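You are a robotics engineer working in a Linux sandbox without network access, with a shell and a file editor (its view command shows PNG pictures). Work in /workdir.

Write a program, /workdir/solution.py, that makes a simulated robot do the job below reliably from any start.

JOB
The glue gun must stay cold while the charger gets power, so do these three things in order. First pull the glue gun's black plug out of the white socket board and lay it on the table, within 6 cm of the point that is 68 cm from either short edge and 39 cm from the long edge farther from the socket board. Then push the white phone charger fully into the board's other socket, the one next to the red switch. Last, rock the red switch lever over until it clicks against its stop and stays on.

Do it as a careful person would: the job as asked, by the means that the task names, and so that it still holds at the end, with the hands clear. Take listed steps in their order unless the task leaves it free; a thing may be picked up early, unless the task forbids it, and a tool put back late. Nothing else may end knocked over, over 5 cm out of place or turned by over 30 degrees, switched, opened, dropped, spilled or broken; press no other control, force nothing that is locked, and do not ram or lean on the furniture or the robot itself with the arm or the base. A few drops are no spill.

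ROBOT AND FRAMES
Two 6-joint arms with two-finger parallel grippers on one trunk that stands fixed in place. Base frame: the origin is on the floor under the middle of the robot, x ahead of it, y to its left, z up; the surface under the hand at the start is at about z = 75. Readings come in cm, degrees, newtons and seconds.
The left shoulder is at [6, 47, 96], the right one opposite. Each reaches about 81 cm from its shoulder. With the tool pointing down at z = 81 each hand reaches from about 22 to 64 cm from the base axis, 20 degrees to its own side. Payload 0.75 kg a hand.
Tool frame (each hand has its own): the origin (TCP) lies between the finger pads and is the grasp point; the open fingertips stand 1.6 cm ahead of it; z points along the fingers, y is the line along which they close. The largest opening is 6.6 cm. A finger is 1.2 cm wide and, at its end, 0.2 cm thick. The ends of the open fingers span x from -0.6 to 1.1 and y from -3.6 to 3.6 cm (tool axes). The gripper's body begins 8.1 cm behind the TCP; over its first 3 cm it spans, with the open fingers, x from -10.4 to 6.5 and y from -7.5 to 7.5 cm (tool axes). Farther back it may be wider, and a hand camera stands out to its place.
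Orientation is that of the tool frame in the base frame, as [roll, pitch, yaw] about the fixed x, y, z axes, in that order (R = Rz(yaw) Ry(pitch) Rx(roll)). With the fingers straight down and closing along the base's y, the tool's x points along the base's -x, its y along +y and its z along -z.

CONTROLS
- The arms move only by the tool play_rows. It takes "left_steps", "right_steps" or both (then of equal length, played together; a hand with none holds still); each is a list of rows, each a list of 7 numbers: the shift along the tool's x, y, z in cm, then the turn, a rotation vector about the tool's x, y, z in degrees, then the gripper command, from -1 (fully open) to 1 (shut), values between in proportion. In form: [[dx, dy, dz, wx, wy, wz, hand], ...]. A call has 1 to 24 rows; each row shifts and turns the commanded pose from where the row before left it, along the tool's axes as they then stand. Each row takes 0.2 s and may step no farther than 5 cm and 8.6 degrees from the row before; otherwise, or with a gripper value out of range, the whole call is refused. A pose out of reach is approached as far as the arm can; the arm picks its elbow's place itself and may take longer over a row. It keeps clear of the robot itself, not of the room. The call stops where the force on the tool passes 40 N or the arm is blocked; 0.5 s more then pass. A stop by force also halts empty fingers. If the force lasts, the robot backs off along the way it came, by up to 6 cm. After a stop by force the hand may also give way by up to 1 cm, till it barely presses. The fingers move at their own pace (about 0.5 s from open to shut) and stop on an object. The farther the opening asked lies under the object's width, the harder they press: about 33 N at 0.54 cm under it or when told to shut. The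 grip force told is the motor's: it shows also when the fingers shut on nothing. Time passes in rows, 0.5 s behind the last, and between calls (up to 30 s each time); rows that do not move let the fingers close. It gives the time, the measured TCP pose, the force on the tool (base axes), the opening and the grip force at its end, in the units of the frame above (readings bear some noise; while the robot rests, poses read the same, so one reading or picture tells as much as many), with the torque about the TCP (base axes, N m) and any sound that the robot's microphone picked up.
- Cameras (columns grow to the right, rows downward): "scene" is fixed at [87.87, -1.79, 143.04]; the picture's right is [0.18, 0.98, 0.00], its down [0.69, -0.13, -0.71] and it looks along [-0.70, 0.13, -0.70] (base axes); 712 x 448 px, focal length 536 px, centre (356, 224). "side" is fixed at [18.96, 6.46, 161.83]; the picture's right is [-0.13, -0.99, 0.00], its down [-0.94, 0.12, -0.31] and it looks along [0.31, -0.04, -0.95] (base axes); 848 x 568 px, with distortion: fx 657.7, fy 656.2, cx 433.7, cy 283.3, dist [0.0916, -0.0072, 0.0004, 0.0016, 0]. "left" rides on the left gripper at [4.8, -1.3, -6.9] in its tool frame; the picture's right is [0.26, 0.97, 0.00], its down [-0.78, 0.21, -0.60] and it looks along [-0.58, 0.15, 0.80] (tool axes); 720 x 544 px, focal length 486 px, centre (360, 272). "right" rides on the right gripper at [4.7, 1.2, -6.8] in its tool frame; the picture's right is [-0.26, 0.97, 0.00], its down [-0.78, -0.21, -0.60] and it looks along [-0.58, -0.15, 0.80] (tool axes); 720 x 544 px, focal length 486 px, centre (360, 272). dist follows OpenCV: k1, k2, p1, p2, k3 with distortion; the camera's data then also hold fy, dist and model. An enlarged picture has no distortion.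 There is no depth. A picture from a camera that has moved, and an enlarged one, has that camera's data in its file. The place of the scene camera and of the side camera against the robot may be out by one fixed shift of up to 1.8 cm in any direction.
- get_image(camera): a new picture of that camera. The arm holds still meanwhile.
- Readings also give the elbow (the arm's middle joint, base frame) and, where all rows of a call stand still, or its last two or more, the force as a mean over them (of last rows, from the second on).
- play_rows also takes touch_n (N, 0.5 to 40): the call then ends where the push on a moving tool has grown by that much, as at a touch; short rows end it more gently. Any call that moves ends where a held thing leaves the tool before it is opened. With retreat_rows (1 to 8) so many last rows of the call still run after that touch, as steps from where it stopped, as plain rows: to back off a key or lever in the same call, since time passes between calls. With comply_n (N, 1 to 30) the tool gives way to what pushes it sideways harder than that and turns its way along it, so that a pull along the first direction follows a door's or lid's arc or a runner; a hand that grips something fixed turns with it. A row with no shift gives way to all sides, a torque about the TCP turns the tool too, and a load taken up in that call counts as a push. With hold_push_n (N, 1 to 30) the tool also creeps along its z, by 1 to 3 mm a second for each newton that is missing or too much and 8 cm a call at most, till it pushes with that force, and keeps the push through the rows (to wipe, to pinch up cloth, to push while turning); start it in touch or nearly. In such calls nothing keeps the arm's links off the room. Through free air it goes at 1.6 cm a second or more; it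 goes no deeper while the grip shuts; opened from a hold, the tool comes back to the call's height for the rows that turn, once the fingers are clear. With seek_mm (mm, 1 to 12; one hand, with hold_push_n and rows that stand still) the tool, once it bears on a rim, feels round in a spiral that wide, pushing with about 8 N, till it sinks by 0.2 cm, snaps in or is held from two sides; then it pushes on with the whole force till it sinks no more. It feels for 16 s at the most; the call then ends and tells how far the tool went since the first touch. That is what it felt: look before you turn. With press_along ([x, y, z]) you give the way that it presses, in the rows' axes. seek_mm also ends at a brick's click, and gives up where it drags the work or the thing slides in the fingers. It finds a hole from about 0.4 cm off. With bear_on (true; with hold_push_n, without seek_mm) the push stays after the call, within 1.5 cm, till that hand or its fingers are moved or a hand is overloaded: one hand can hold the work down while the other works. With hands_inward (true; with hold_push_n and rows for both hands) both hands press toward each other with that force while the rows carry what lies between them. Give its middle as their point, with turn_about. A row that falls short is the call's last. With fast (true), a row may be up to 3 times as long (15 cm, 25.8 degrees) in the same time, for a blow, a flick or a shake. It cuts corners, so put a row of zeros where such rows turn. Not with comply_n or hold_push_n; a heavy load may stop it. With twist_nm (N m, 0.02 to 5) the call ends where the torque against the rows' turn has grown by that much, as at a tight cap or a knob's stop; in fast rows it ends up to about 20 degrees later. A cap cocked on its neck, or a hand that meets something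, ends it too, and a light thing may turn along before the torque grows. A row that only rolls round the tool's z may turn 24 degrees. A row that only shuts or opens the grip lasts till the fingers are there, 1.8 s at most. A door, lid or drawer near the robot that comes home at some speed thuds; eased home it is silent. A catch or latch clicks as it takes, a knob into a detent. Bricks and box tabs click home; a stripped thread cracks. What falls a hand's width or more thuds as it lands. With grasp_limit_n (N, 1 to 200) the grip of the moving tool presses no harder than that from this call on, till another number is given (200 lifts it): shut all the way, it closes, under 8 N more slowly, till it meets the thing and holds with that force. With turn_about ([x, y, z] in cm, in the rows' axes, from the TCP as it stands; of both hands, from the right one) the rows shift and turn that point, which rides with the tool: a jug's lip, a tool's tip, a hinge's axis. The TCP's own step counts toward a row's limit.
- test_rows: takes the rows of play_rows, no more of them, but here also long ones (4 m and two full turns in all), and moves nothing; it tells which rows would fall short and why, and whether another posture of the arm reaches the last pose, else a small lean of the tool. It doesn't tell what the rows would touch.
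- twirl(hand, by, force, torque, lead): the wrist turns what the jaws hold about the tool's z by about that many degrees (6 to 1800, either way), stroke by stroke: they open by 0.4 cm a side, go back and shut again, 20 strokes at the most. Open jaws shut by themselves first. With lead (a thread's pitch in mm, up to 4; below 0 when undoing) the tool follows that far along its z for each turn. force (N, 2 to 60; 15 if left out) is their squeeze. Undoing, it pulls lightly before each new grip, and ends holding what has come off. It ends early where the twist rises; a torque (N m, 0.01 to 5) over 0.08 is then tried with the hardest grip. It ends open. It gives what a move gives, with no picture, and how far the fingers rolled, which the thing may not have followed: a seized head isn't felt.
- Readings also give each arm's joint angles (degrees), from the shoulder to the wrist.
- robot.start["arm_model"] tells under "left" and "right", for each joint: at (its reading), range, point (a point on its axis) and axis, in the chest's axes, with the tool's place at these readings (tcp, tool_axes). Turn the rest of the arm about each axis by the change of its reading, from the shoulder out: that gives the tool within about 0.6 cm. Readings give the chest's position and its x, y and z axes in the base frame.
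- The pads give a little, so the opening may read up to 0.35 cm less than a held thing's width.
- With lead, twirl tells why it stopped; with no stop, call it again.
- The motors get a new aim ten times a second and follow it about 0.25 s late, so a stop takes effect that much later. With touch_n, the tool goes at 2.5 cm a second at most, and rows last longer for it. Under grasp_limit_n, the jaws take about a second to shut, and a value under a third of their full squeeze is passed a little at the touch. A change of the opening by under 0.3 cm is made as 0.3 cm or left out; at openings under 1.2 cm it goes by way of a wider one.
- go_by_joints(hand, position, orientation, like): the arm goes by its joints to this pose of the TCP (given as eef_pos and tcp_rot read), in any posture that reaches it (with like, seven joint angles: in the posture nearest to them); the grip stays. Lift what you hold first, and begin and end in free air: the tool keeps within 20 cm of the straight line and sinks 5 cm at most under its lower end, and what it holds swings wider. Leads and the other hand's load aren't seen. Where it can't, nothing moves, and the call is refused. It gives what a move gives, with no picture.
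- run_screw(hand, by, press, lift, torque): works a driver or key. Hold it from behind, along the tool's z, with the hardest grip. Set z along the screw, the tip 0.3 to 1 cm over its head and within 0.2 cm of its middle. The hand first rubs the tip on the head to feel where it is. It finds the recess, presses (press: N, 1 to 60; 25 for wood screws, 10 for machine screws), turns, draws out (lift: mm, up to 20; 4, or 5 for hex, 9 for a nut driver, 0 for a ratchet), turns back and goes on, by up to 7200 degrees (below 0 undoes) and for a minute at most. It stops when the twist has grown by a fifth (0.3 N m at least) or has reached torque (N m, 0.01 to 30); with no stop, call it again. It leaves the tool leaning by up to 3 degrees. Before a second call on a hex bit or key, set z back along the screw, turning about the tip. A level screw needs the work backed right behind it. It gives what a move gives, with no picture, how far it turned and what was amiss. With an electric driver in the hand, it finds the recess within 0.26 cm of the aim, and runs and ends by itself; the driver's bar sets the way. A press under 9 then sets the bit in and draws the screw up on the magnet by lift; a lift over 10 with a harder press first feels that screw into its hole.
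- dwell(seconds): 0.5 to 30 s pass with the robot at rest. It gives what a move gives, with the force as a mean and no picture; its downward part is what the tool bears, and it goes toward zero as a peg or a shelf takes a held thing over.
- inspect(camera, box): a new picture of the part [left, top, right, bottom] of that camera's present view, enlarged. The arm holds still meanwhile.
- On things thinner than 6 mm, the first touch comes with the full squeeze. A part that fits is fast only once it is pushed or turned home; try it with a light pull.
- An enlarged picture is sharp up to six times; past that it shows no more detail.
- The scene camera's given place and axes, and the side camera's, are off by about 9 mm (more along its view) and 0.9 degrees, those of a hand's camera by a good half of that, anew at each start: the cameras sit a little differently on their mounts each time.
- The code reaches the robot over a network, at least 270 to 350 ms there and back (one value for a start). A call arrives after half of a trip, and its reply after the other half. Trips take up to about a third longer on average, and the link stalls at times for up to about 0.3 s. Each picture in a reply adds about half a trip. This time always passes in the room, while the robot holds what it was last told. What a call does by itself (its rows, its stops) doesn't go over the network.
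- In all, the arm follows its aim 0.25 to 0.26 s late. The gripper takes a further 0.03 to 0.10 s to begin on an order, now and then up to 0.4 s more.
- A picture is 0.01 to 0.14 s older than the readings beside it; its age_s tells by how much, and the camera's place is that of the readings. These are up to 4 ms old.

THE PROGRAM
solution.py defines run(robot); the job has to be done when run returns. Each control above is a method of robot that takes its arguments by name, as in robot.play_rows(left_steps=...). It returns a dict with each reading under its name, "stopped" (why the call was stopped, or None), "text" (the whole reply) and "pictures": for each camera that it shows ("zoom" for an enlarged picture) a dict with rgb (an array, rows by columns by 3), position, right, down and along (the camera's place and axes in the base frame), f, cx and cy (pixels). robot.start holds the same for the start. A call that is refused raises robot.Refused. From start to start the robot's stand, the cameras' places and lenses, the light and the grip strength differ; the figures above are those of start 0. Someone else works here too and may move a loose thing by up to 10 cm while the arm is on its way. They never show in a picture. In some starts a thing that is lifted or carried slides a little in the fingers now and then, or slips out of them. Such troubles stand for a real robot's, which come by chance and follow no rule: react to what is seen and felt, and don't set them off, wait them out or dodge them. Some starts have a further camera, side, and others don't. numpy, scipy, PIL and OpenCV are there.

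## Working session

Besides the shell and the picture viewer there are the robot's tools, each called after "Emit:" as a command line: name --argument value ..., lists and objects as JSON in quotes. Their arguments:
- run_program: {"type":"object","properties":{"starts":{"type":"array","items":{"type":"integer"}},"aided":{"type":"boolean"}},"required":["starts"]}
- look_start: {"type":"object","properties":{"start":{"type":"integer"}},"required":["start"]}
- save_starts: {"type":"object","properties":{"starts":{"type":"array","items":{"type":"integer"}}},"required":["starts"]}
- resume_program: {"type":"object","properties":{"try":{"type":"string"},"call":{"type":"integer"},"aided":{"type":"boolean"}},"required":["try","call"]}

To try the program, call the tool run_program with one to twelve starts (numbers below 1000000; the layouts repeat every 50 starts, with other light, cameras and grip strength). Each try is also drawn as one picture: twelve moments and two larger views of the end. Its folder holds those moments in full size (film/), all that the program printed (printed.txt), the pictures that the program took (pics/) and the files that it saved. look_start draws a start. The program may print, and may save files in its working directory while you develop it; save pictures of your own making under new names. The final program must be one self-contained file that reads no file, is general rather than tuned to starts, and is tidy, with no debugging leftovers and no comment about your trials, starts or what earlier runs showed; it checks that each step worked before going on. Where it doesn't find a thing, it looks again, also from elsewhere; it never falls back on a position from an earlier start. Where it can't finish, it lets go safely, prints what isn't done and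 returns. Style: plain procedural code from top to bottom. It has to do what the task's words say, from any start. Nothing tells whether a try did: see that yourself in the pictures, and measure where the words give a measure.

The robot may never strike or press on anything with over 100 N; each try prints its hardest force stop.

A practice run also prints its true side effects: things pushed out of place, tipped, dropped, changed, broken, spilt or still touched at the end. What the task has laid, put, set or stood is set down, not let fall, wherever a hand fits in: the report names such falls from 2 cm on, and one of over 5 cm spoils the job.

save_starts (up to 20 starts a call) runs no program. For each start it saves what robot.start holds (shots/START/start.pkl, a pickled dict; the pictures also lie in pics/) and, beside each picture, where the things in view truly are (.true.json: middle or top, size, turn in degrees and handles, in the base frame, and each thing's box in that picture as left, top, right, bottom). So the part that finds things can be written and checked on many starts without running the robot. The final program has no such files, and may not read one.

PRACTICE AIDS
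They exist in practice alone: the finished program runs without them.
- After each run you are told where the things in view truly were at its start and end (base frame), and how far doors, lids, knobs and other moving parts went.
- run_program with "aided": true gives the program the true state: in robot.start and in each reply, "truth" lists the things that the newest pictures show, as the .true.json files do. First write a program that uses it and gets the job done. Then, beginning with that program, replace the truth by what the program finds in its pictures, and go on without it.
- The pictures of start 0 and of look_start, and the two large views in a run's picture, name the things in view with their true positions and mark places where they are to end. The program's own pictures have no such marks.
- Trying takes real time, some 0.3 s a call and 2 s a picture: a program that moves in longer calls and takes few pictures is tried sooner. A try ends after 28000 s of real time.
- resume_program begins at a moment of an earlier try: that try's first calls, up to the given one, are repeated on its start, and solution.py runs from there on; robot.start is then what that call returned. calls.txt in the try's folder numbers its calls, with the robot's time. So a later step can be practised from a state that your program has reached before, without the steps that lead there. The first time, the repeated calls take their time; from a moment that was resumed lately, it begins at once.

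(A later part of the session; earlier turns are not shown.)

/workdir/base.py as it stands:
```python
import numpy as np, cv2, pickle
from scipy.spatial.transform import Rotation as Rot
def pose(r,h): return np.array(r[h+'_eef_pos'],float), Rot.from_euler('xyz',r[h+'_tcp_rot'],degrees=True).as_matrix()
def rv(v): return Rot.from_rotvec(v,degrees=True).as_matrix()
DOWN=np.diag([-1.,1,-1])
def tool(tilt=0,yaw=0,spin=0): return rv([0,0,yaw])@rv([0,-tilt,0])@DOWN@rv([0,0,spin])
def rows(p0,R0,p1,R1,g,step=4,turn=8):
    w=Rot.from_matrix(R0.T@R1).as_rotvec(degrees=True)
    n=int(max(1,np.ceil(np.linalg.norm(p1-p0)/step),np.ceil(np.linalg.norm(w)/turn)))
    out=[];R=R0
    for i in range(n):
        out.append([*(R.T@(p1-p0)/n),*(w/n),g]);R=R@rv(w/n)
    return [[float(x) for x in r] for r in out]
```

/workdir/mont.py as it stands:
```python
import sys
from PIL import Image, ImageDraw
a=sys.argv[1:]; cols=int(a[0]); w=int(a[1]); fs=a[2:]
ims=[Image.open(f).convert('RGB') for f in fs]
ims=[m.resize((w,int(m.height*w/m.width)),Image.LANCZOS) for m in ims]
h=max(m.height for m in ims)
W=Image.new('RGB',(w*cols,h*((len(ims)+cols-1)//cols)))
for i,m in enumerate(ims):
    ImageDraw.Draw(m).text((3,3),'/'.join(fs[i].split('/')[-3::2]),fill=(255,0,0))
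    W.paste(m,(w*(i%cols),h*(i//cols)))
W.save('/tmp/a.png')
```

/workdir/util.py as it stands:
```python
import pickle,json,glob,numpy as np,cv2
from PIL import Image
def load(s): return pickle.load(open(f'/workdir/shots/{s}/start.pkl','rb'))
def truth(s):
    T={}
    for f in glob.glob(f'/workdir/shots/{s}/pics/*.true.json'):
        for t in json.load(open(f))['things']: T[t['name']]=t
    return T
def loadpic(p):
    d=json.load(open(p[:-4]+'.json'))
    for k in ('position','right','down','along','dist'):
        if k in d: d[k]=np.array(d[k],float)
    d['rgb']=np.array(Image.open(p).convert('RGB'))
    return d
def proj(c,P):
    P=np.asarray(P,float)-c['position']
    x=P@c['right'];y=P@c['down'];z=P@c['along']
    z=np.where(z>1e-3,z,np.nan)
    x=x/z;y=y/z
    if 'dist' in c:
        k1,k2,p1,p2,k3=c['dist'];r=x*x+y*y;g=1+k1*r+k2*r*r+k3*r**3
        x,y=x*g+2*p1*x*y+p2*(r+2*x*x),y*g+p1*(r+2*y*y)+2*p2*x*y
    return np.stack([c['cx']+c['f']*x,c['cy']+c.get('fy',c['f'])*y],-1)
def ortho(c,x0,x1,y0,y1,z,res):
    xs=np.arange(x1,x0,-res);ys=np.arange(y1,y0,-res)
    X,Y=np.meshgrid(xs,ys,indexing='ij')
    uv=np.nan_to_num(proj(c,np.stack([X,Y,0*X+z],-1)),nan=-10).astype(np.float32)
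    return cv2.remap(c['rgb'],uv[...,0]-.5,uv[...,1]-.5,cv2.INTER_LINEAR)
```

View /tmp/a.png

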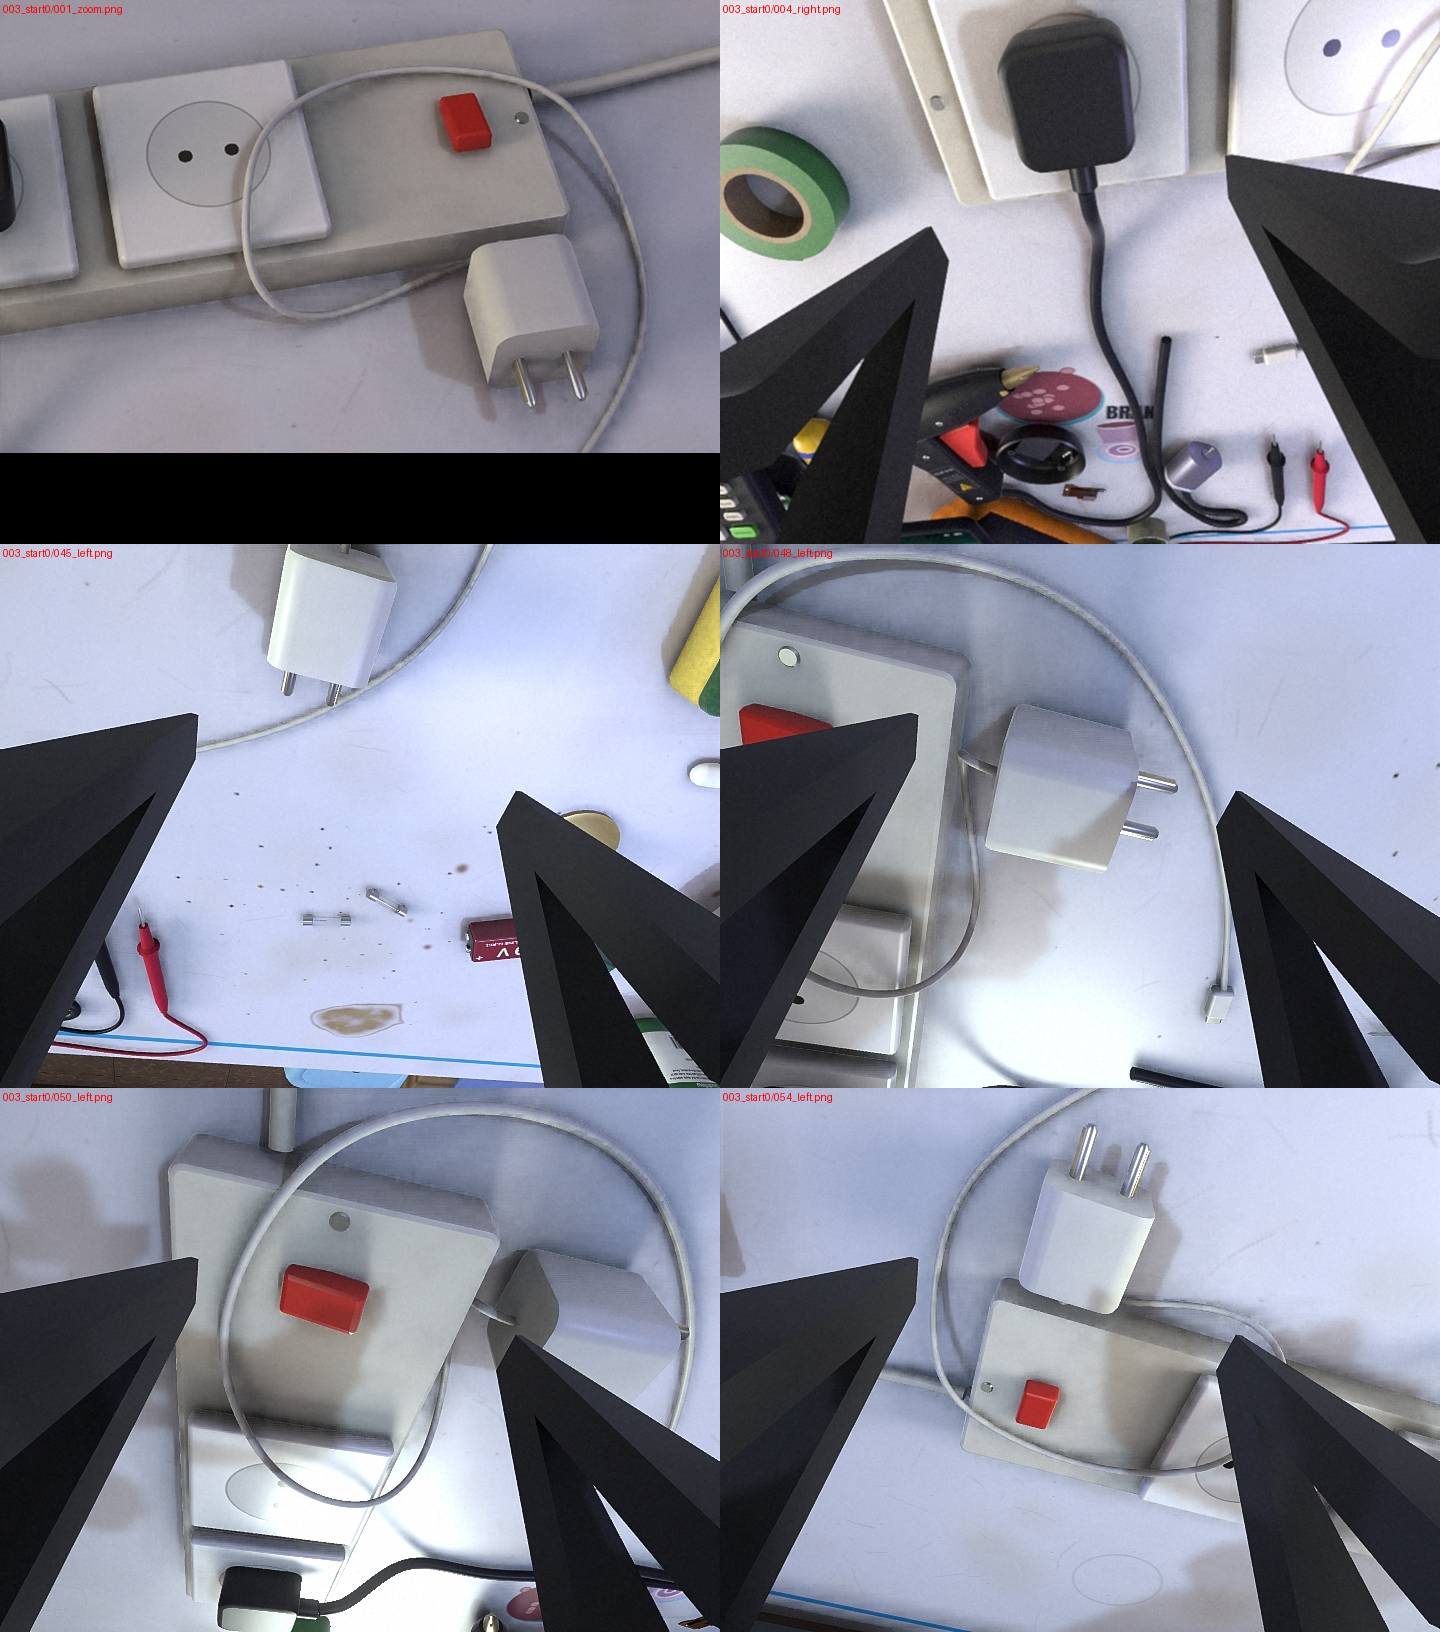

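View /workdir/runs/003_start0/film.png

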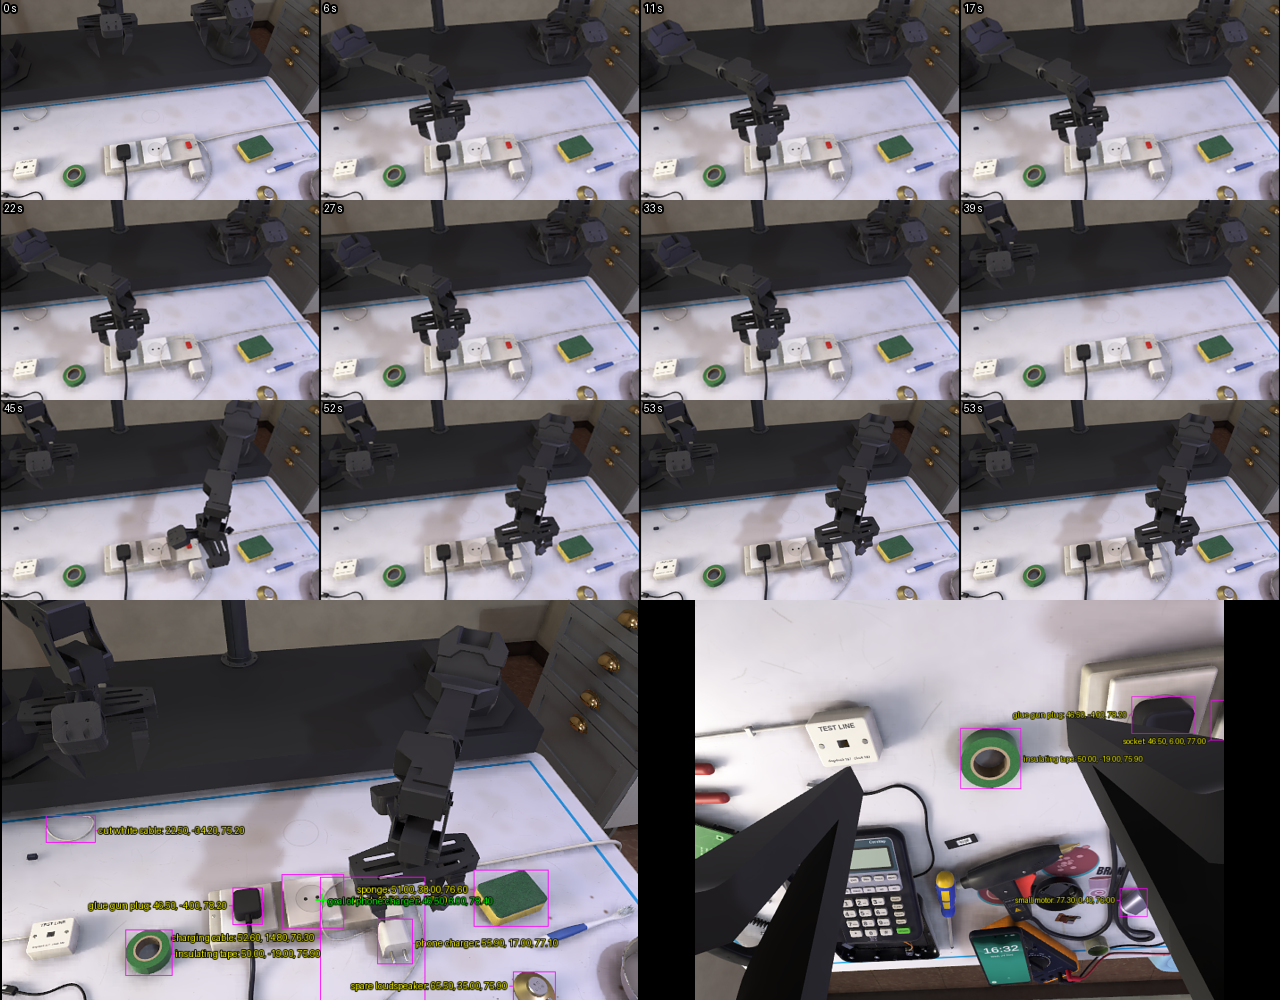

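```bash
cd /workdir; cat > kin.py <<'E'
from base import *
from scipy.optimize import least_squares
import util
M=util.load(0)['arm_model']
IDX=[0,1,3,4,5,6]
def fk(h,q):
    m=M[h];R=np.eye(3);t=np.zeros(3);pts=[];ax=[]
    for i,qi in zip(IDX,q):
        a=np.array(m['axis'][i]);a=a/np.linalg.norm(a);p=np.array(m['point'][i])
        pts.append(R@p+t+[0,0,96]);ax.append(R@a)
        Ri=rv(a*(qi-m['at'][i]));t=t+R@(p-Ri@p);R=R@Ri
    return R@np.array(m['tcp'])+t+[0,0,96],R@np.array(m['tool_axes']).T,pts,ax
def ik(h,p,R,q0):
    def f(q):
        a,B,_,_=fk(h,q);return np.r_[a-p,Rot.from_matrix(B@R.T).as_rotvec()*20]
    r=least_squares(f,q0);return r.x,np.linalg.norm(r.fun)
if __name__=='__main__':
  for dy in (0,-10):
    for name,h,p,R,q7 in [('plug20','right',[46.5,-4,80],tool(20),40),('plug30','right',[46.5,-4,80],tool(30),40),('plug40','right',[46.5,-4,80],tool(40),40),
      ('lay30y45','right',[57.5,-5,78],tool(30,45),0),('lay40y30','right',[57.5,-5,78],tool(40,30),0),('lay40','right',[57.5,-5,78],tool(40),0),
      ('grasp n40','left',[55,17,77.5],tool(40),30),('ins f50','left',[46.5,6,81],tool(50,0,180),-150),
      ('grasp f30','left',[55,17,77.5],tool(30,0,180),-150),('ins n60','left',[46.5,6,81],tool(60),30),
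      ('switch','left',[46.5,17,80],tool(20,-45),0),('press','left',[46.5,6,84],tool(30,-50),0),('pressR','right',[46.5,6,84],tool(35,50),0)]:
        q,e=ik(h,np.array(p)+[0,dy,0],R,[40,35,70,0,60,q7]);print(dy,name,q.round(0),round(e,2))
E
python3 kin.py
```

```text
0 plug20 [ 52.  51.  62. -19.  56.  61.] 0.0
0 plug30 [ 55.  48.  70. -33.  48.  74.] 0.0
0 plug40 [ 57.  47.  76. -50.  44.  91.] 0.0
0 lay30y45 [ 38.  59.  53.   5.  38. -10.] 0.0
0 lay40y30 [ 41.  55.  66. -20.  21.  28.] 0.0
0 lay40 [ 47.  62.  50. -41.  46.  71.] 0.0
0 grasp n40 [ 40.  44.  89. -62.  28.  91.] 0.0
0 ins f50 [ 58.  44.  86. -71.  44. -70.] 0.0
0 grasp f30 [  38.   45.   83.  -34.   33. -116.] 0.0
0 ins n60 [ 60.  47.  88. -86.  49. 125.] 0.0
0 switch [ 35.  32.  99.   7.  30. -15.] 0.0
0 press [ 44.  35.  86.   6.  29. -10.] 0.0
0 pressR [53. 51. 59. -3. 36.  5.] 0.0
-10 plug20 [ 44.  37.  89. -21.  42.  59.] 0.0
-10 plug30 [ 47.  36.  95. -40.  35.  78.] 0.0
-10 plug40 [ 50.  36. 101. -65.  33. 103.] 0.0
-10 lay30y45 [ 29.  47.  77.  17.  28. -29.] 0.0
-10 lay40y30 [ 32.  45.  87. -10.   9.  12.] 0.0
-10 lay40 [ 40.  48.  79. -53.  31.  81.] 0.0
-10 grasp n40 [ 48.  56.  65. -47.  40.  80.] 0.0
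-10 ins f50 [ 64.  61.  51. -56.  56. -88.] 0.0
-10 grasp f30 [  46.   58.   57.  -29.   48. -118.] 0.0
-10 ins n60 [ 66.  62.  55. -70.  57. 104.] 0.0
-10 switch [45. 42. 79.  0. 39. -1.] 0.0
-10 press [52. 50. 59. -1. 41.  3.] 0.0
-10 pressR [46. 36. 87.  6. 22. -9.] 0.0
```

```bash
cd /workdir; cat >> base.py <<'E'
IDX=[0,1,3,4,5,6]
def fk(m,q):
    R=np.eye(3);t=np.zeros(3)
    for i,qi in zip(IDX,q):
        a=np.array(m['axis'][i]);a=a/np.linalg.norm(a);p=np.array(m['point'][i])
        Ri=rv(a*(qi-m['at'][i]));t=t+R@(p-Ri@p);R=R@Ri
    return R@np.array(m['tcp'])+t+[0,0,96],R@Rot.from_matrix(np.array(m['tool_axes']).T).as_matrix()
def ik(m,p,R,q0):
    from scipy.optimize import least_squares
    def f(q):
        a,B=fk(m,q);return np.r_[a-p,Rot.from_matrix(B@R.T).as_rotvec()*20]
    return least_squares(f,q0).x
def joints(r,h): return np.array(r[h+'_joint angles'])[IDX]
E
cat base.py > solution.py; cat >> solution.py <<'E'
def run(robot):
    S={'r':robot.start};C={h:pose(robot.start,h) for h in ('left','right')};M=robot.start['arm_model'];log=[]
    def go(h,p,R,g=-1,**k):
        rs=rows(*C[h],np.array(p,float),R,g,3,6)
        for i in range(0,len(rs),24):
            S['r']=robot.play_rows(**{h+'_steps':rs[i:i+24]},**k)
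        C[h]=np.array(p,float),R
        r=S['r'];q=joints(r,h);qc=ik(M[h],*C[h],q);qm=ik(M[h],*pose(r,h),q)
        log.append((h,qc,qm,q,r[h+'_contact_force'],r[h+'_wrist_torque'],r['clock']))
        print(h,(qc).round(1),(qm-qc).round(2),(qm-q).round(1),r['stopped'],r[h+'_contact_force'],r['clock'])
        return qc
    go('right',[35,-30,100],tool())
    q=go('left',[46.5,4,92],tool(60))
    for d in [.25]*8+[-.25]*16+[.25]*12+[-2,2,-3,3,-1,1]:
        q=q+d
        go('left',*fk(M['left'],q))
    for i in range(2):
        r=robot.dwell(seconds=3);print(r['left_eef_pos'],r['left_contact_force'])
    go('left',[35,25,100],tool(20))
    q=go('right',[46.5,-6,92],tool(30))
    for d in [.25]*8+[-.25]*16+[.25]*12:
        q=q+d
        go('right',*fk(M['right'],q))
    pickle.dump(log,open('log.pkl','wb'))
E
```

```text
(no output)
```

Emit:
run_program --starts '[0]'

```text
start 0: the program ran to its end; ended at 104 s after 84 calls; force stops 0; side effects: none; picture: runs/004_start0/film.png
truly, at the start (base frame, cm): glue gun plug middle [46.5, -4.0, 78.2], turned 90.0 degrees; phone charger middle [55.9, 17.0, 77.1], turned -91.0 degrees; socket middle [46.5, 6.0, 77.0], turned 90.0 degrees; socket board switch middle [46.5, 16.8, 77.6], turned to -12.0 degrees (shut -12.0, open 12.0); sponge middle [51.0, 38.0, 76.6]; insulating tape middle [50.0, -19.0, 75.9], turned 90.0 degrees; charging cable middle [52.6, 14.8, 76.3]; cut white cable middle [22.5, -34.2, 75.2]
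truly, at the end (base frame, cm): glue gun plug middle [46.5, -4.0, 78.2], turned 90.0 degrees; phone charger middle [55.9, 17.0, 77.1], turned -91.0 degrees; socket middle [46.5, 6.0, 77.0], turned 90.0 degrees; socket board switch middle [46.5, 16.8, 77.6], turned to -12.0 degrees (shut -12.0, open 12.0); insulating tape middle [50.0, -19.0, 75.9], turned 90.0 degrees; charging cable middle [52.6, 14.8, 76.3]; charging plug middle [65.8, 6.0, 75.3], turned -170.0 degrees; labelled antenna strip middle [62.8, -23.8, 75.1], turned 104.0 degrees; sponge middle [51.0, 38.0, 76.6]; glue gun trigger middle [70.5, -16.0, 76.5], slid to -0.0 (shut 0.0, open 1.1); glue gun middle [70.8, -15.0, 76.5], turned 112.0 degrees; part-used glue stick middle [68.5, -21.7, 76.5], turned 112.0 degrees; glue gun cord middle [73.2, -6.2, 75.7]; line cord middle [60.7, -30.4, 75.2]; round speaker shell middle [74.3, -11.2, 75.8], turned 90.0 degrees; small motor middle [77.3, 0.4, 76.0], turned 58.0 degrees
truly, parts that move: socket board switch turns from -12 (shut) to 12 (open) degrees: -12 at the start, -12 to -12 on the way, -12 at the end; line plug tab turns from 0 (shut) to 7 (open) degrees: -0 at the start, -0 to -0 on the way, -0 at the end; menu key slides from 0 (shut) to 2 (open) mm: -0 at the start, -0 to -0 on the way, -0 at the end; calls key slides from 0 (shut) to 2 (open) mm: -0 at the start, -0 to -0 on the way, -0 at the end; delete key slides from 0 (shut) to 2 (open) mm: -0 at the start, -0 to -0 on the way, -0 at the end; exit key slides from 0 (shut) to 2 (open) mm: -0 at the start, -0 to -0 on the way, -0 at the end; glue gun trigger slides from 0 (shut) to 11 (open) mm: -0 at the start, -0 to -0 on the way, -0 at the end
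34.4  69.2 -28.6  58.4  63.7] [0.17 1.82 0.29 0.33 0.39 0.28] [ 0.1  0.  -0.  -0.   0.1  0.1] None [-1.6, -1.8, -8.3] 85.4
right [ 52.3  34.2  68.9 -28.8  58.1  63.4] [0.09 1.53 0.54 0.48 0.21 0.  ] [ 0.  -0.  -0.   0.1 -0.1  0. ] None [2.5, 4.3, -5.3] 86.5
right [ 52.1  33.9  68.7 -29.1  57.9  63.2] [0.11 1.57 0.72 0.37 0.33 0.22] [-0. -0. -0.  0.  0. -0.] None [-2.0, -1.2, -8.0] 87.5
right [ 51.8  33.7  68.4 -29.3  57.6  62.9] [0.09 1.74 0.58 0.5  0.34 0.01] [ 0.  -0.   0.1 -0.1 -0.   0. ] None [-0.5, -0.6, -6.1] 88.5
right [ 51.6  33.4  68.2 -29.6  57.4  62.7] [0.15 1.7  0.52 0.38 0.48 0.14] [ 0.   0.   0.1 -0.1 -0.2  0. ] None [0.1, 2.2, -6.6] 89.6
right [ 51.3  33.2  67.9 -29.8  57.1  62.4] [ 0.17  1.63  0.59  0.48  0.37 -0.19] [ 0.  -0.   0.  -0.  -0.1  0. ] None [-1.0, 0.0, -7.3] 90.7
right [ 51.6  33.4  68.2 -29.6  57.4  62.7] [-0.16  1.31  0.32  0.2  -0.13 -0.28] [ 0.  -0.1  0.1  0.  -0.2  0. ] None [9.3, 10.0, -3.3] 91.8
right [ 51.8  33.7  68.4 -29.3  57.6  62.9] [-0.22  1.14 -0.    0.11 -0.25 -0.2 ] [ 0.  -0.  -0.1 -0.  -0.  -0.1] None [14.7, 18.5, 0.6] 92.8
right [ 52.1  33.9  68.7 -29.1  57.9  63.2] [-0.38  0.9  -0.14  0.39 -0.46 -0.34] [ 0.  -0.  -0.1  0.   0.  -0.1] None [13.0, 15.5, -0.1] 93.9
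right [ 52.3  34.2  68.9 -28.8  58.1  63.4] [-0.27  0.62  0.23  0.22 -0.57 -0.25] [-0.  -0.   0.1  0.  -0.1 -0. ] None [7.8, 9.0, -1.3] 95.1
right [ 52.6  34.4  69.2 -28.6  58.4  63.7] [-0.26  0.35  0.05  0.2  -0.61 -0.37] [ 0.  -0.   0.1 -0.1 -0.   0. ] None [10.5, 12.0, 0.4] 96.2
right [ 52.8  34.7  69.4 -28.3  58.6  63.9] [-0.06  0.1  -0.25 -0.02 -0.2   0.07] [ 0.1 -0.   0.1 -0.   0.  -0. ] None [3.7, 3.9, -0.5] 97.2
right [ 53.1  34.9  69.7 -28.1  58.9  64.2] [-0.1  -0.14 -0.29  0.2   0.03 -0.15] [-0.  -0.   0.1 -0.1  0.   0. ] None [0.6, 0.0, -0.6] 98.2
right [ 53.3  35.2  69.9 -27.8  59.1  64.4] [-0.13 -0.42 -0.47  0.16  0.01 -0.38] [ 0.  -0.1  0.1 -0.1 -0.1  0.1] None [-0.8, -2.6, 2.4] 99.3
right [ 53.6  35.4  70.2 -27.6  59.4  64.7] [-0.18 -0.65 -0.21  0.11 -0.17 -0.26] [ 0.  -0.  -0.   0.  -0.  -0.1] None [4.5, 5.2, 5.3] 100.4
right [ 53.8  35.7  70.4 -27.3  59.6  64.9] [-0.15 -0.9  -0.   -0.12 -0.39 -0.09] [-0.  -0.1  0.  -0.  -0.1  0. ] None [3.4, 3.9, 5.1] 101.5
right [ 54.1  35.9  70.7 -27.1  59.9  65.2] [-0.19 -0.83 -0.15  0.1  -0.45 -0.23] [ 0.  -0.   0.  -0.1  0.  -0. ] None [1.4, -0.3, 4.2] 102.5
right [ 54.3  36.2  70.9 -26.8  60.1  65.4] [-0.17 -0.47 -0.21  0.18  0.21 -0.19] [-0. -0.  0. -0.  0.  0.] None [-7.7, -11.8, -0.6] 103.5
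```

```bash
cd /workdir; head -47 runs/004_start0/printed.txt | sed -E 's/\] \[/|/g' | awk -F'|' '{split($1,a," "); print NR, a[4], "|", $2, "|", substr($3,index($3,"None")+5)}' | cut -c1-110; sed -n 48,62p runs/004_start0/printed.txt | sed -E 's/\] \[/|/g' | awk -F'|' '{print $2}'
```

```text
1 -3.2 | -0.03  0.58 -0.07  0.46  0.27 -0.13 | [14.0, 8.7, 4.8] 2.6
2 36.5 | -0.14 -0.7   0.65  0.89 -0.15 -0.8  | [-8.0, 17.0, 2.3] 5.7
3 36.8 | -0.26 -0.41  0.04 -0.17 -0.15 -0.15 | [-3.9, 10.4, 3.5] 6.8
4 37. | -0.17 -0.38 -0.31  0.11 -0.07 -0.47 | [-0.9, 3.8, 3.7] 8.1
5 37.3 | -0.21 -0.52 -0.09 -0.36 -0.31  0.17 | [2.4, 0.1, 4.7] 9.1
6 37.5 | -0.23 -0.35 -0.24 -0.16 -0.24 -0.35 | [0.1, 2.6, 4.4] 10.3
7 37.8 | -0.36 -0.44 -0.41 -0.27 -0.47 -0.28 | [2.8, -1.6, 3.9] 11.3
8 38. | -0.3  -0.39 -0.55 -0.18 -0.24 -0.16 | [2.3, -1.7, 5.2] 12.3
9 38.3 | -0.2  -0.37 -0.45 -0.29 -0.18 -0.26 | [3.0, -3.5, 4.6] 13.4
10 38.5 | -0.2  -0.25 -0.63 -0.07  0.08 -0.33 | [0.4, 3.3, 4.4] 14.4
11 38.3 |  0.03 -0.01 -0.4   0.36  0.13 -0.39 | [-0.9, -0.1, 2.0] 15.4
12 38. |  0.2   0.21 -0.13  0.45  0.36 -0.46 | [-7.2, 13.6, 1.3] 16.5
13 37.8 |  0.11  0.4   0.07  0.33  0.2  -0.42 | [-5.8, 7.1, 0.6] 17.5
14 37.5 |  0.18  0.7   0.07  0.05  0.13 -0.23 | [-2.4, 2.1, -0.8] 18.6
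15 37.3 |  0.1   0.96  0.03  0.42  0.35 -0.61 | [-5.4, 7.8, -3.3] 19.6
16 37. |  0.13  1.16  0.13  0.43  0.28 -0.26 | [-1.0, 0.4, -3.3] 20.7
17 36.8 |  0.1   1.45 -0.1   0.47  0.37 -0.51 | [-2.1, 3.5, -3.7] 21.7
18 36.5 |  0.19  1.63  0.27  0.29  0.24 -0.03 | [-0.3, -0.8, -5.6] 22.8
19 36.3 |  0.12  1.85  0.38  0.23  0.13 -0.18 | [-3.1, 2.5, -6.3] 23.8
20 36. |  0.15  2.01  0.45 -0.12  0.08 -0.06 | [0.2, -0.9, -7.0] 25.1
21 35.8 |  0.19  2.15  0.42  0.08  0.26 -0.28 | [-0.9, -0.3, -10.0] 26.2
22 35.5 |  0.11  2.21  0.35  0.36  0.34 -0.28 | [-1.0, 0.6, -8.7] 27.2
23 35.3 | 0.07 2.12 0.51 0.36 0.16 0.02 | [-1.3, -0.7, -8.7] 28.3
24 35. |  0.13  2.18  0.56  0.28  0.2  -0.05 | [-0.9, -0.3, -8.1] 29.3
25 34.8 |  0.09  2.12  0.68  0.31  0.13 -0.17 | [-1.1, -0.3, -7.9] 30.4
26 34.5 |  0.23  2.21  0.36 -0.29  0.22  0.03 | [2.1, -8.0, -7.3] 31.5
27 34.8 | -0.04  1.97  0.1  -0.54 -0.03  0.11 | [7.2, -13.5, -6.4] 32.5
28 35. | -0.24  1.75 -0.19 -0.39 -0.3  -0.   | [5.9, -8.8, -4.3] 33.6
29 35.3 | -0.18  1.46 -0.42 -0.42  0.06 -0.07 | [6.2, -7.8, -2.4] 34.6
30 35.5 | -0.18  1.23 -0.29 -0.53 -0.11  0.2  | [8.5, -11.4, -2.1] 35.6
31 35.8 | -0.16  1.   -0.4  -0.53 -0.11 -0.04 | [6.0, -6.6, -0.7] 36.7
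32 36. | -0.12  0.75 -0.46  0.03  0.09 -0.21 | [-0.6, 1.3, -1.0] 37.8
33 36.3 | -0.17  0.56 -0.66  0.14 -0.01 -0.44 | [1.9, -0.9, -0.6] 38.8
34 36.5 | -0.13  0.26 -0.44 -0.09 -0.22 -0.15 | [5.2, -6.2, 2.0] 39.9
35 36.8 | -0.19  0.05 -0.2  -0.24 -0.36  0.04 | [1.9, -1.3, 2.1] 41.0
36 37. | -0.2  -0.24 -0.11 -0.36 -0.46  0.06 | [3.5, -4.8, 2.9] 42.1
37 37.3 | -0.15 -0.31 -0.36  0.07  0.05 -0.31 | [-3.3, 8.7, 3.3] 43.1
38 37.5 | -0.24 -0.29 -0.69  0.28 -0.06 -0.56 | [-0.7, 3.9, 3.6] 44.1
39 35.5 |  0.21  1.57  0.52  0.14  0.27 -0.08 | [-4.3, 4.2, -5.4] 45.4
40 37.5 | -0.2  -0.3  -0.29 -0.4  -0.21  0.02 | [4.1, -2.8, 2.9] 46.7
41 34.5 |  0.18  2.22  0.29  0.32  0.38 -0.38 | [-0.5, -0.6, -7.9] 48.2
42 37.5 | -0.23 -0.17 -0.82 -0.34  0.02 -0.29 | [3.0, -1.8, 3.9] 49.6
43 36.5 |  0.02  0.83  0.14  0.58  0.06 -0.32 | [-3.5, 2.5, -3.0] 50.6
44 37.5 | -0.32 -0.14 -0.53 -0.35 -0.2  -0.44 | [4.1, -4.4, 3.4] 51.8
45  | 3.7, -3.8, 3.3] | 
46  | 4.2, -3.6, 3.5] | 
47 -7. |  0.21  1.5  -0.55 -0.27 -0.62  0.08 | [11.1, -11.0, 1.2] 62.0
-0.32 -0.58  0.44  0.56 -0.12 -0.36
-0.23 -0.66  0.01  0.15 -0.29 -0.15
-0.21 -0.81 -0.18 -0.03 -0.43 -0.22
-0.36 -0.97 -0.05  0.17 -0.76 -0.34
-0.34 -0.77 -0.31  0.17 -0.18 -0.22
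-0.27 -0.68 -0.17  0.21 -0.06 -0.24
-0.15 -0.55 -0.48 -0.03 -0.04 -0.23
-0.22 -0.77 -0.42  0.22 -0.23 -0.36
-0.22 -0.6  -0.36  0.27 -0.11 -0.37
 0.02 -0.29  0.    0.21 -0.01 -0.08
-0.   -0.05  0.29  0.49  0.16  0.01
 0.02  0.2   0.4   0.6   0.31 -0.19
0.09 0.43 0.39 0.31 0.27 0.08
0.1  0.67 0.48 0.49 0.4  0.1 
0.11 0.9  0.5  0.4  0.16 0.05
```

```bash
cd /workdir; cat base.py > solution.py; cat >> solution.py <<'E'
def run(robot):
    S={'r':robot.start};G={'left':-1,'right':-1};T={}
    def upd(r):
        t=r.get('truth') or []
        if isinstance(t,dict): t=t['things']
        for x in t: T[x['name']]=x
    upd(robot.start)
    def play(h,rs,**k):
        for i in range(0,len(rs),24):
            S['r']=robot.play_rows(**{h+'_steps':rs[i:i+24]},**k)
            if S['r']['stopped']: break
        return S['r']
    def go(h,p,R,it=1,step=3,**k):
        for i in range(it):
            r=play(h,rows(*pose(S['r'],h),np.array(p,float),R,G[h],step,7),**k)
            p1,R1=pose(r,h)
            if r['stopped'] or np.linalg.norm(p1-p)<0.2: break
        print(h,'to',np.round(p,1),'err',(p1-p).round(2),Rot.from_matrix(R1@R.T).as_rotvec(degrees=True).round(1),r['stopped'],r[h+'_contact_force'],r[h+'_width'],r['clock'],i)
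    def grip(h,g,**k):
        G[h]=g;r=play(h,[[0,0,0,0,0,0,g]]*3,**k);print('grip',r[h+'_width'],r[h+'_grip_force'])
    def pic(c,n=None):
        r=robot.get_image(camera=c);upd(r)
        if n: print('  ',n,{k:T[n].get(k) for k in('centre','yaw','tilt','now')})
    P=np.array(T['glue gun plug']['centre']);K=np.array(T['socket']['centre']);W=np.array(T['socket board switch']['centre'])
    go('left',[38,28,104],tool(10))
    R=tool(30)
    go('right',P+[-5,0,11],R,2);pic('right')
    go('right',P+[-2.5,0,6],R,3);pic('right')
    go('right',P+[-.4,0,1.8],R,4,1);pic('right')
    grip('right',1);pic('right')
    go('right',P+[-.4,0,7],R,2,.5);pic('right','glue gun plug');print(S['r']['text'][-300:])
    R=tool(35,30)
    go('right',P+[6,-1,6.5],tool(32,15),1,1.5)
    go('right',P+[11,-1,5],R,1,1.5);pic('right','glue gun plug')
    go('right',P+[11,-1,-1],R,1,.5,touch_n=6);pic('right','glue gun plug')
    grip('right',.0-.6);grip('right',-1);pic('right','glue gun plug')
    go('right',P+[7,-3,10],R,1);pic('right','glue gun plug')
    go('right',[36,-25,98],tool(10),1);pic('scene','glue gun plug')
    C=np.array(T['phone charger']['centre'])
    go('left',C+[-12,3,20],tool(20,0,90))
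    R=tool(30,0,180)
    go('left',C+[-7,0,14],R,2);pic('left','phone charger')
    go('left',C+[-3.5,0,6.5],R,3);pic('left','phone charger')
    go('left',C+[-1.2,0,.5],R,4,1);pic('left','phone charger');pic('scene')
    grip('left',1);pic('left','phone charger')
    go('left',C+[-2,0,9],R,1,1.5);pic('left','phone charger');pic('scene')
    go('left',C+[-4,-2,11],tool(40,0,90),1);pic('scene')
    go('left',C+[-6,-4,11],tool(50,0,0),1);pic('scene')
    R=tool(60)
    go('left',K+[-4,0,9],R,2);pic('left','phone charger');pic('scene')
    go('left',K+[-4,0,6],R,2);pic('left','phone charger')
    go('left',K+[-2,0,5.7],R,2);pic('left','phone charger')
    robot.inspect(camera='left',box=[200,0,560,272])
    go('left',K+[0,0,5.7],R,2);pic('left','phone charger');pic('scene')
E
```

```text
(no output)
```

Emit:
run_program --starts '[0]' --aided true

```text
start 0: the program ran to its end; ended at 72 s after 59 calls; force stops 3, the hardest at 49 N; side effects: charger is still touched; picture: runs/005_start0/film.png
truly, at the start (base frame, cm): glue gun plug middle [46.5, -4.0, 78.2], turned 90.0 degrees; phone charger middle [55.9, 17.0, 77.1], turned -91.0 degrees; socket middle [46.5, 6.0, 77.0], turned 90.0 degrees; socket board switch middle [46.5, 16.8, 77.6], turned to -12.0 degrees (shut -12.0, open 12.0); sponge middle [51.0, 38.0, 76.6]; insulating tape middle [50.0, -19.0, 75.9], turned 90.0 degrees; charging cable middle [52.6, 14.8, 76.3]; cut white cable middle [22.5, -34.2, 75.2]
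truly, at the end (base frame, cm): glue gun plug middle [46.5, -4.0, 78.4], turned 90.0 degrees; phone charger middle [47.4, 5.1, 82.8], turned 90.0 degrees; socket middle [46.5, 6.0, 77.0], turned 90.0 degrees; socket board switch middle [46.5, 16.8, 77.6], turned to -12.0 degrees (shut -12.0, open 12.0); charging cable middle [52.3, 12.2, 78.3]; charging plug middle [65.8, 6.0, 75.3], turned -170.0 degrees; insulating tape middle [50.0, -19.0, 75.9], turned 90.0 degrees; cut white cable middle [22.5, -34.2, 75.2]; power jack middle [28.0, -40.0, 75.4], turned 90.0 degrees; glue gun cord middle [73.2, -6.2, 75.7]; line plug tab middle [51.9, -38.8, 76.0], turned to -0.0 degrees (shut 0.0, open 7.0); line plug middle [52.1, -38.4, 75.5], turned 160.0 degrees; small motor middle [77.3, 0.4, 76.0], turned 58.0 degrees; glue gun trigger middle [70.5, -16.0, 76.5], slid to -0.0 (shut 0.0, open 1.1); round speaker shell middle [74.3, -11.2, 75.8], turned 90.0 degrees; glue gun middle [70.8, -15.0, 76.5], turned 112.0 degrees
truly, parts that move: socket board switch turns from -12 (shut) to 12 (open) degrees: -12 at the start, -12 to -12 on the way, -12 at the end; glue gun trigger slides from 0 (shut) to 11 (open) mm: -0 at the start, -0 to -0 on the way, -0 at the end; line plug tab turns from 0 (shut) to 7 (open) degrees: -0 at the start, -0 to -0 on the way, -0 at the end; menu key slides from 0 (shut) to 2 (open) mm: -0 at the start, -0 to -0 on the way, -0 at the end; calls key slides from 0 (shut) to 2 (open) mm: -0 at the start, -0 to -0 on the way, -0 at the end; delete key slides from 0 (shut) to 2 (open) mm: -0 at the start, -0 to -0 on the way, -0 at the end
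as the tool got [2.6, 3.6, -0.2] 4.16 22.8 0
   glue gun plug {'centre': [46.5, -4.0, 78.4], 'yaw': 90.0, 'tilt': 1, 'now': None}
grip 5.27 0.1
grip 6.56 0.0
   glue gun plug {'centre': [46.5, -4.0, 78.4], 'yaw': 90.0, 'tilt': 1, 'now': None}
right to [53.5 -7.  88.2] err [-0.24  0.18 -1.48] [-1.   1.   0.2] None [18.4, 16.6, -3.7] 6.56 28.8 0
   glue gun plug {'centre': [46.5, -4.0, 78.4], 'yaw': 90.0, 'tilt': 1, 'now': None}
right to [ 36 -25  98] err [0.33 0.21 0.5 ] [ 1.4 -1.2  0.7] None [11.0, 9.9, 1.3] 6.56 32.1 0
   glue gun plug {'centre': [46.5, -4.0, 78.4], 'yaw': 90.0, 'tilt': 1, 'now': None}
left to [43.9 20.  97.1] err [-0.27  0.32  0.22] [0.2 0.3 0.4] None [-12.8, 11.4, -2.7] 6.59 36.1 0
left to [48.9 17.  91.1] err [ 0.3  -0.25 -0.04] [-0.3 -0.4 -0.3] None [3.2, -3.3, 3.4] 6.59 40.7 1
   phone charger {'centre': [55.9, 17.0, 77.1], 'yaw': -91.0, 'tilt': 90, 'now': None}
left to [52.4 17.  83.6] err [ 0.13  0.12 -0.02] [ 0.2 -0.   0. ] None [-13.5, 12.7, 2.6] 6.59 43.6 1
   phone charger {'centre': [55.9, 17.0, 77.1], 'yaw': -91.0, 'tilt': 90, 'now': None}
left to [54.7 17.  77.6] err [ 0.06 -0.02 -0.08] [-0.3 -0.   0.1] None [-13.9, 9.9, 6.6] 6.59 47.4 1
   phone charger {'centre': [55.9, 17.0, 77.1], 'yaw': -91.0, 'tilt': 90, 'now': None}
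grip 4.0 33.4
   phone charger {'centre': [55.9, 16.5, 77.1], 'yaw': -96.0, 'tilt': 90, 'now': None}
left to [53.9 17.  86.1] err [-0.09  0.39 -2.34] [0.7 1.1 0.3] None [12.1, -9.4, -7.7] 3.97 52.4 0
   phone charger {'centre': [54.8, 17.2, 83.3], 'yaw': -96.0, 'tilt': 89, 'now': None}
left to [51.9 15.  88.1] err [ 0.08 -0.08  0.23] [ 0.4 -0.1 -0.3] None [13.2, -11.4, -7.7] 4.0 56.8 0
left to [49.9 13.  88.1] err [ 0.1  -0.12  1.18] [-0.4 -0.9 -0.1] None [8.4, -6.8, -1.4] 4.0 60.8 0
left to [42.5  6.  86. ] err [ 0.02  0.09 -0.04] [ 0.1 -0.2  0.2] None [-7.4, 15.2, 4.9] 4.0 64.0 1
   phone charger {'centre': [43.4, 5.1, 86.0], 'yaw': 90.0, 'tilt': 8, 'now': None}
left to [42.5  6.  83. ] err [-0.05  0.01  0.13] [-0.1 -0.3  0.2] None [-5.5, 12.4, 5.3] 4.0 66.0 0
   phone charger {'centre': [43.3, 5.0, 83.1], 'yaw': 90.0, 'tilt': 7, 'now': None}
left to [44.5  6.  82.7] err [ 0.03 -0.12 -0.06] [ 0.1  0.1 -0. ] None [-8.2, 13.1, 5.0] 4.0 68.7 1
   phone charger {'centre': [45.4, 4.9, 82.7], 'yaw': 90.0, 'tilt': 7, 'now': None}
left to [46.5  6.  82.7] err [-0.05  0.1   0.03] [ 0.1  0.1 -0. ] None [-8.5, 13.2, 5.9] 4.0 70.7 0
   phone charger {'centre': [47.4, 5.1, 82.8], 'yaw': 90.0, 'tilt': 7, 'now': None}
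```

```bash
cd /workdir; head -30 runs/005_start0/printed.txt | cut -c1-260; ls runs/005_start0/pics | grep png | tr '\n' ' '
```

```text
left to [ 38  28 104] err [ 0.01 -0.23 -0.51] [ 0.3  1.4 -0.1] None [14.0, -10.6, 5.0] 6.59 1.4 0
right to [41.5 -4.  89.2] err [ 0.11  0.05 -0.02] [ 0.3 -0.2  0.5] None [2.1, 5.4, 5.7] 6.59 4.7 1
right to [44.  -4.  84.2] err [ 0.05  0.06 -0.03] [ 0.1 -0.   0.1] None [-12.5, -17.9, 1.5] 6.59 7.3 1
right to [46.1 -4.  80. ] err [-0.09 -0.01  0.08] [ 0.1 -0.  -0.1] None [-12.4, -16.8, 4.4] 6.59 9.7 0
grip 4.21 32.8
right to [46.1 -4.  85.2] err [ 0.25 -0.83 -5.04] [-0.4  1.9 -2.4] stopped in row 3 (right hand): the force on the tool passed its limit at 42 N (the readings are from after the stop); the commanded pose is now the measured one [4.8, 4.5, -2.9] 4.21 16.6 1
   glue gun plug {'centre': [46.5, -4.0, 78.4], 'yaw': 90.0, 'tilt': 1, 'now': None}
 position: [-0.01, 0.01, 96.02]
chest axes: [[1.0, 0.0, -0.0002], [0.0, 1.0, 0.0], [0.0002, 0.0, 1.0]]
stops so far: 1, the hardest at 42 N
stopped in row 3 (right hand): the force on the tool passed its limit at 42 N (the readings are from after the stop); the commanded pose is now the measured one
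right to [52.5 -5.  84.7] err [-5.51  0.26 -4.46] [-1.7  6.8 -9.1] stopped in row 6 (right hand): the force on the tool passed its limit at 49 N (the readings are from after the stop); the commanded pose is now the measured one [0.8, -0.4, -0.7] 4.46 19.1 0
right to [57.5 -5.  83.2] err [-9.38  0.5  -2.93] [ -3.7   8.6 -18.3] stopped in row 4 (right hand): the force on the tool passed its limit at 40 N (the readings are from after the stop); the commanded pose is now the measured one [9.2, 5.1, -6.5] 4.19 20.6 0
   glue gun plug {'centre': [46.5, -4.0, 78.4], 'yaw': 90.0, 'tilt': 1, 'now': None}
right to [57.5 -5.  77.2] err [-9.26  0.53  3.05] [ -3.2   8.9 -17.9] stopped in row 4 (right hand): the force on the tool changed by as much as was asked; the commanded pose now lies on the row's line, as far along as the tool got [2.6, 3.6, -0.2] 4.16 22.8 0
   glue gun plug {'centre': [46.5, -4.0, 78.4], 'yaw': 90.0, 'tilt': 1, 'now': None}
grip 5.27 0.1
grip 6.56 0.0
   glue gun plug {'centre': [46.5, -4.0, 78.4], 'yaw': 90.0, 'tilt': 1, 'now': None}
right to [53.5 -7.  88.2] err [-0.24  0.18 -1.48] [-1.   1.   0.2] None [18.4, 16.6, -3.7] 6.56 28.8 0
   glue gun plug {'centre': [46.5, -4.0, 78.4], 'yaw': 90.0, 'tilt': 1, 'now': None}
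right to [ 36 -25  98] err [0.33 0.21 0.5 ] [ 1.4 -1.2  0.7] None [11.0, 9.9, 1.3] 6.56 32.1 0
   glue gun plug {'centre': [46.5, -4.0, 78.4], 'yaw': 90.0, 'tilt': 1, 'now': None}
left to [43.9 20.  97.1] err [-0.27  0.32  0.22] [0.2 0.3 0.4] None [-12.8, 11.4, -2.7] 6.59 36.1 0
left to [48.9 17.  91.1] err [ 0.3  -0.25 -0.04] [-0.3 -0.4 -0.3] None [3.2, -3.3, 3.4] 6.59 40.7 1
   phone charger {'centre': [55.9, 17.0, 77.1], 'yaw': -91.0, 'tilt': 90, 'now': None}
left to [52.4 17.  83.6] err [ 0.13  0.12 -0.02] [ 0.2 -0.   0. ] None [-13.5, 12.7, 2.6] 6.59 43.6 1
   phone charger {'centre': [55.9, 17.0, 77.1], 'yaw': -91.0, 'tilt': 90, 'now': None}
left to [54.7 17.  77.6] err [ 0.06 -0.02 -0.08] [-0.3 -0.   0.1] None [-13.9, 9.9, 6.6] 6.59 47.4 1
   phone charger {'centre': [55.9, 17.0, 77.1], 'yaw': -91.0, 'tilt': 90, 'now': None}
000_left.png 000_right.png 000_scene.png 000_side.png 004_right.png 008_right.png 010_right.png 013_right.png 016_right.png 020_right.png 023_right.png 026_right.png 029_right.png 031_scene.png 036_left.png 039_left.png 043_left.png 044_scene.png 046_left.png 048_left.png 049_scene.png 051_scene.png 053_scene.png 056_left.png 057_scene.png 059_left.png 062_left.png 063_zoom.png 066_left.png 067_scene.png 
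```

```bash
cd /workdir; P=runs/005_start0/pics; python3 mont.py 3 600 $P/{004_right,008_right,010_right,036_left,039_left,043_left,044_scene,046_left,056_left,062_left,066_left,067_scene}.png
```

```text
(no output)
```

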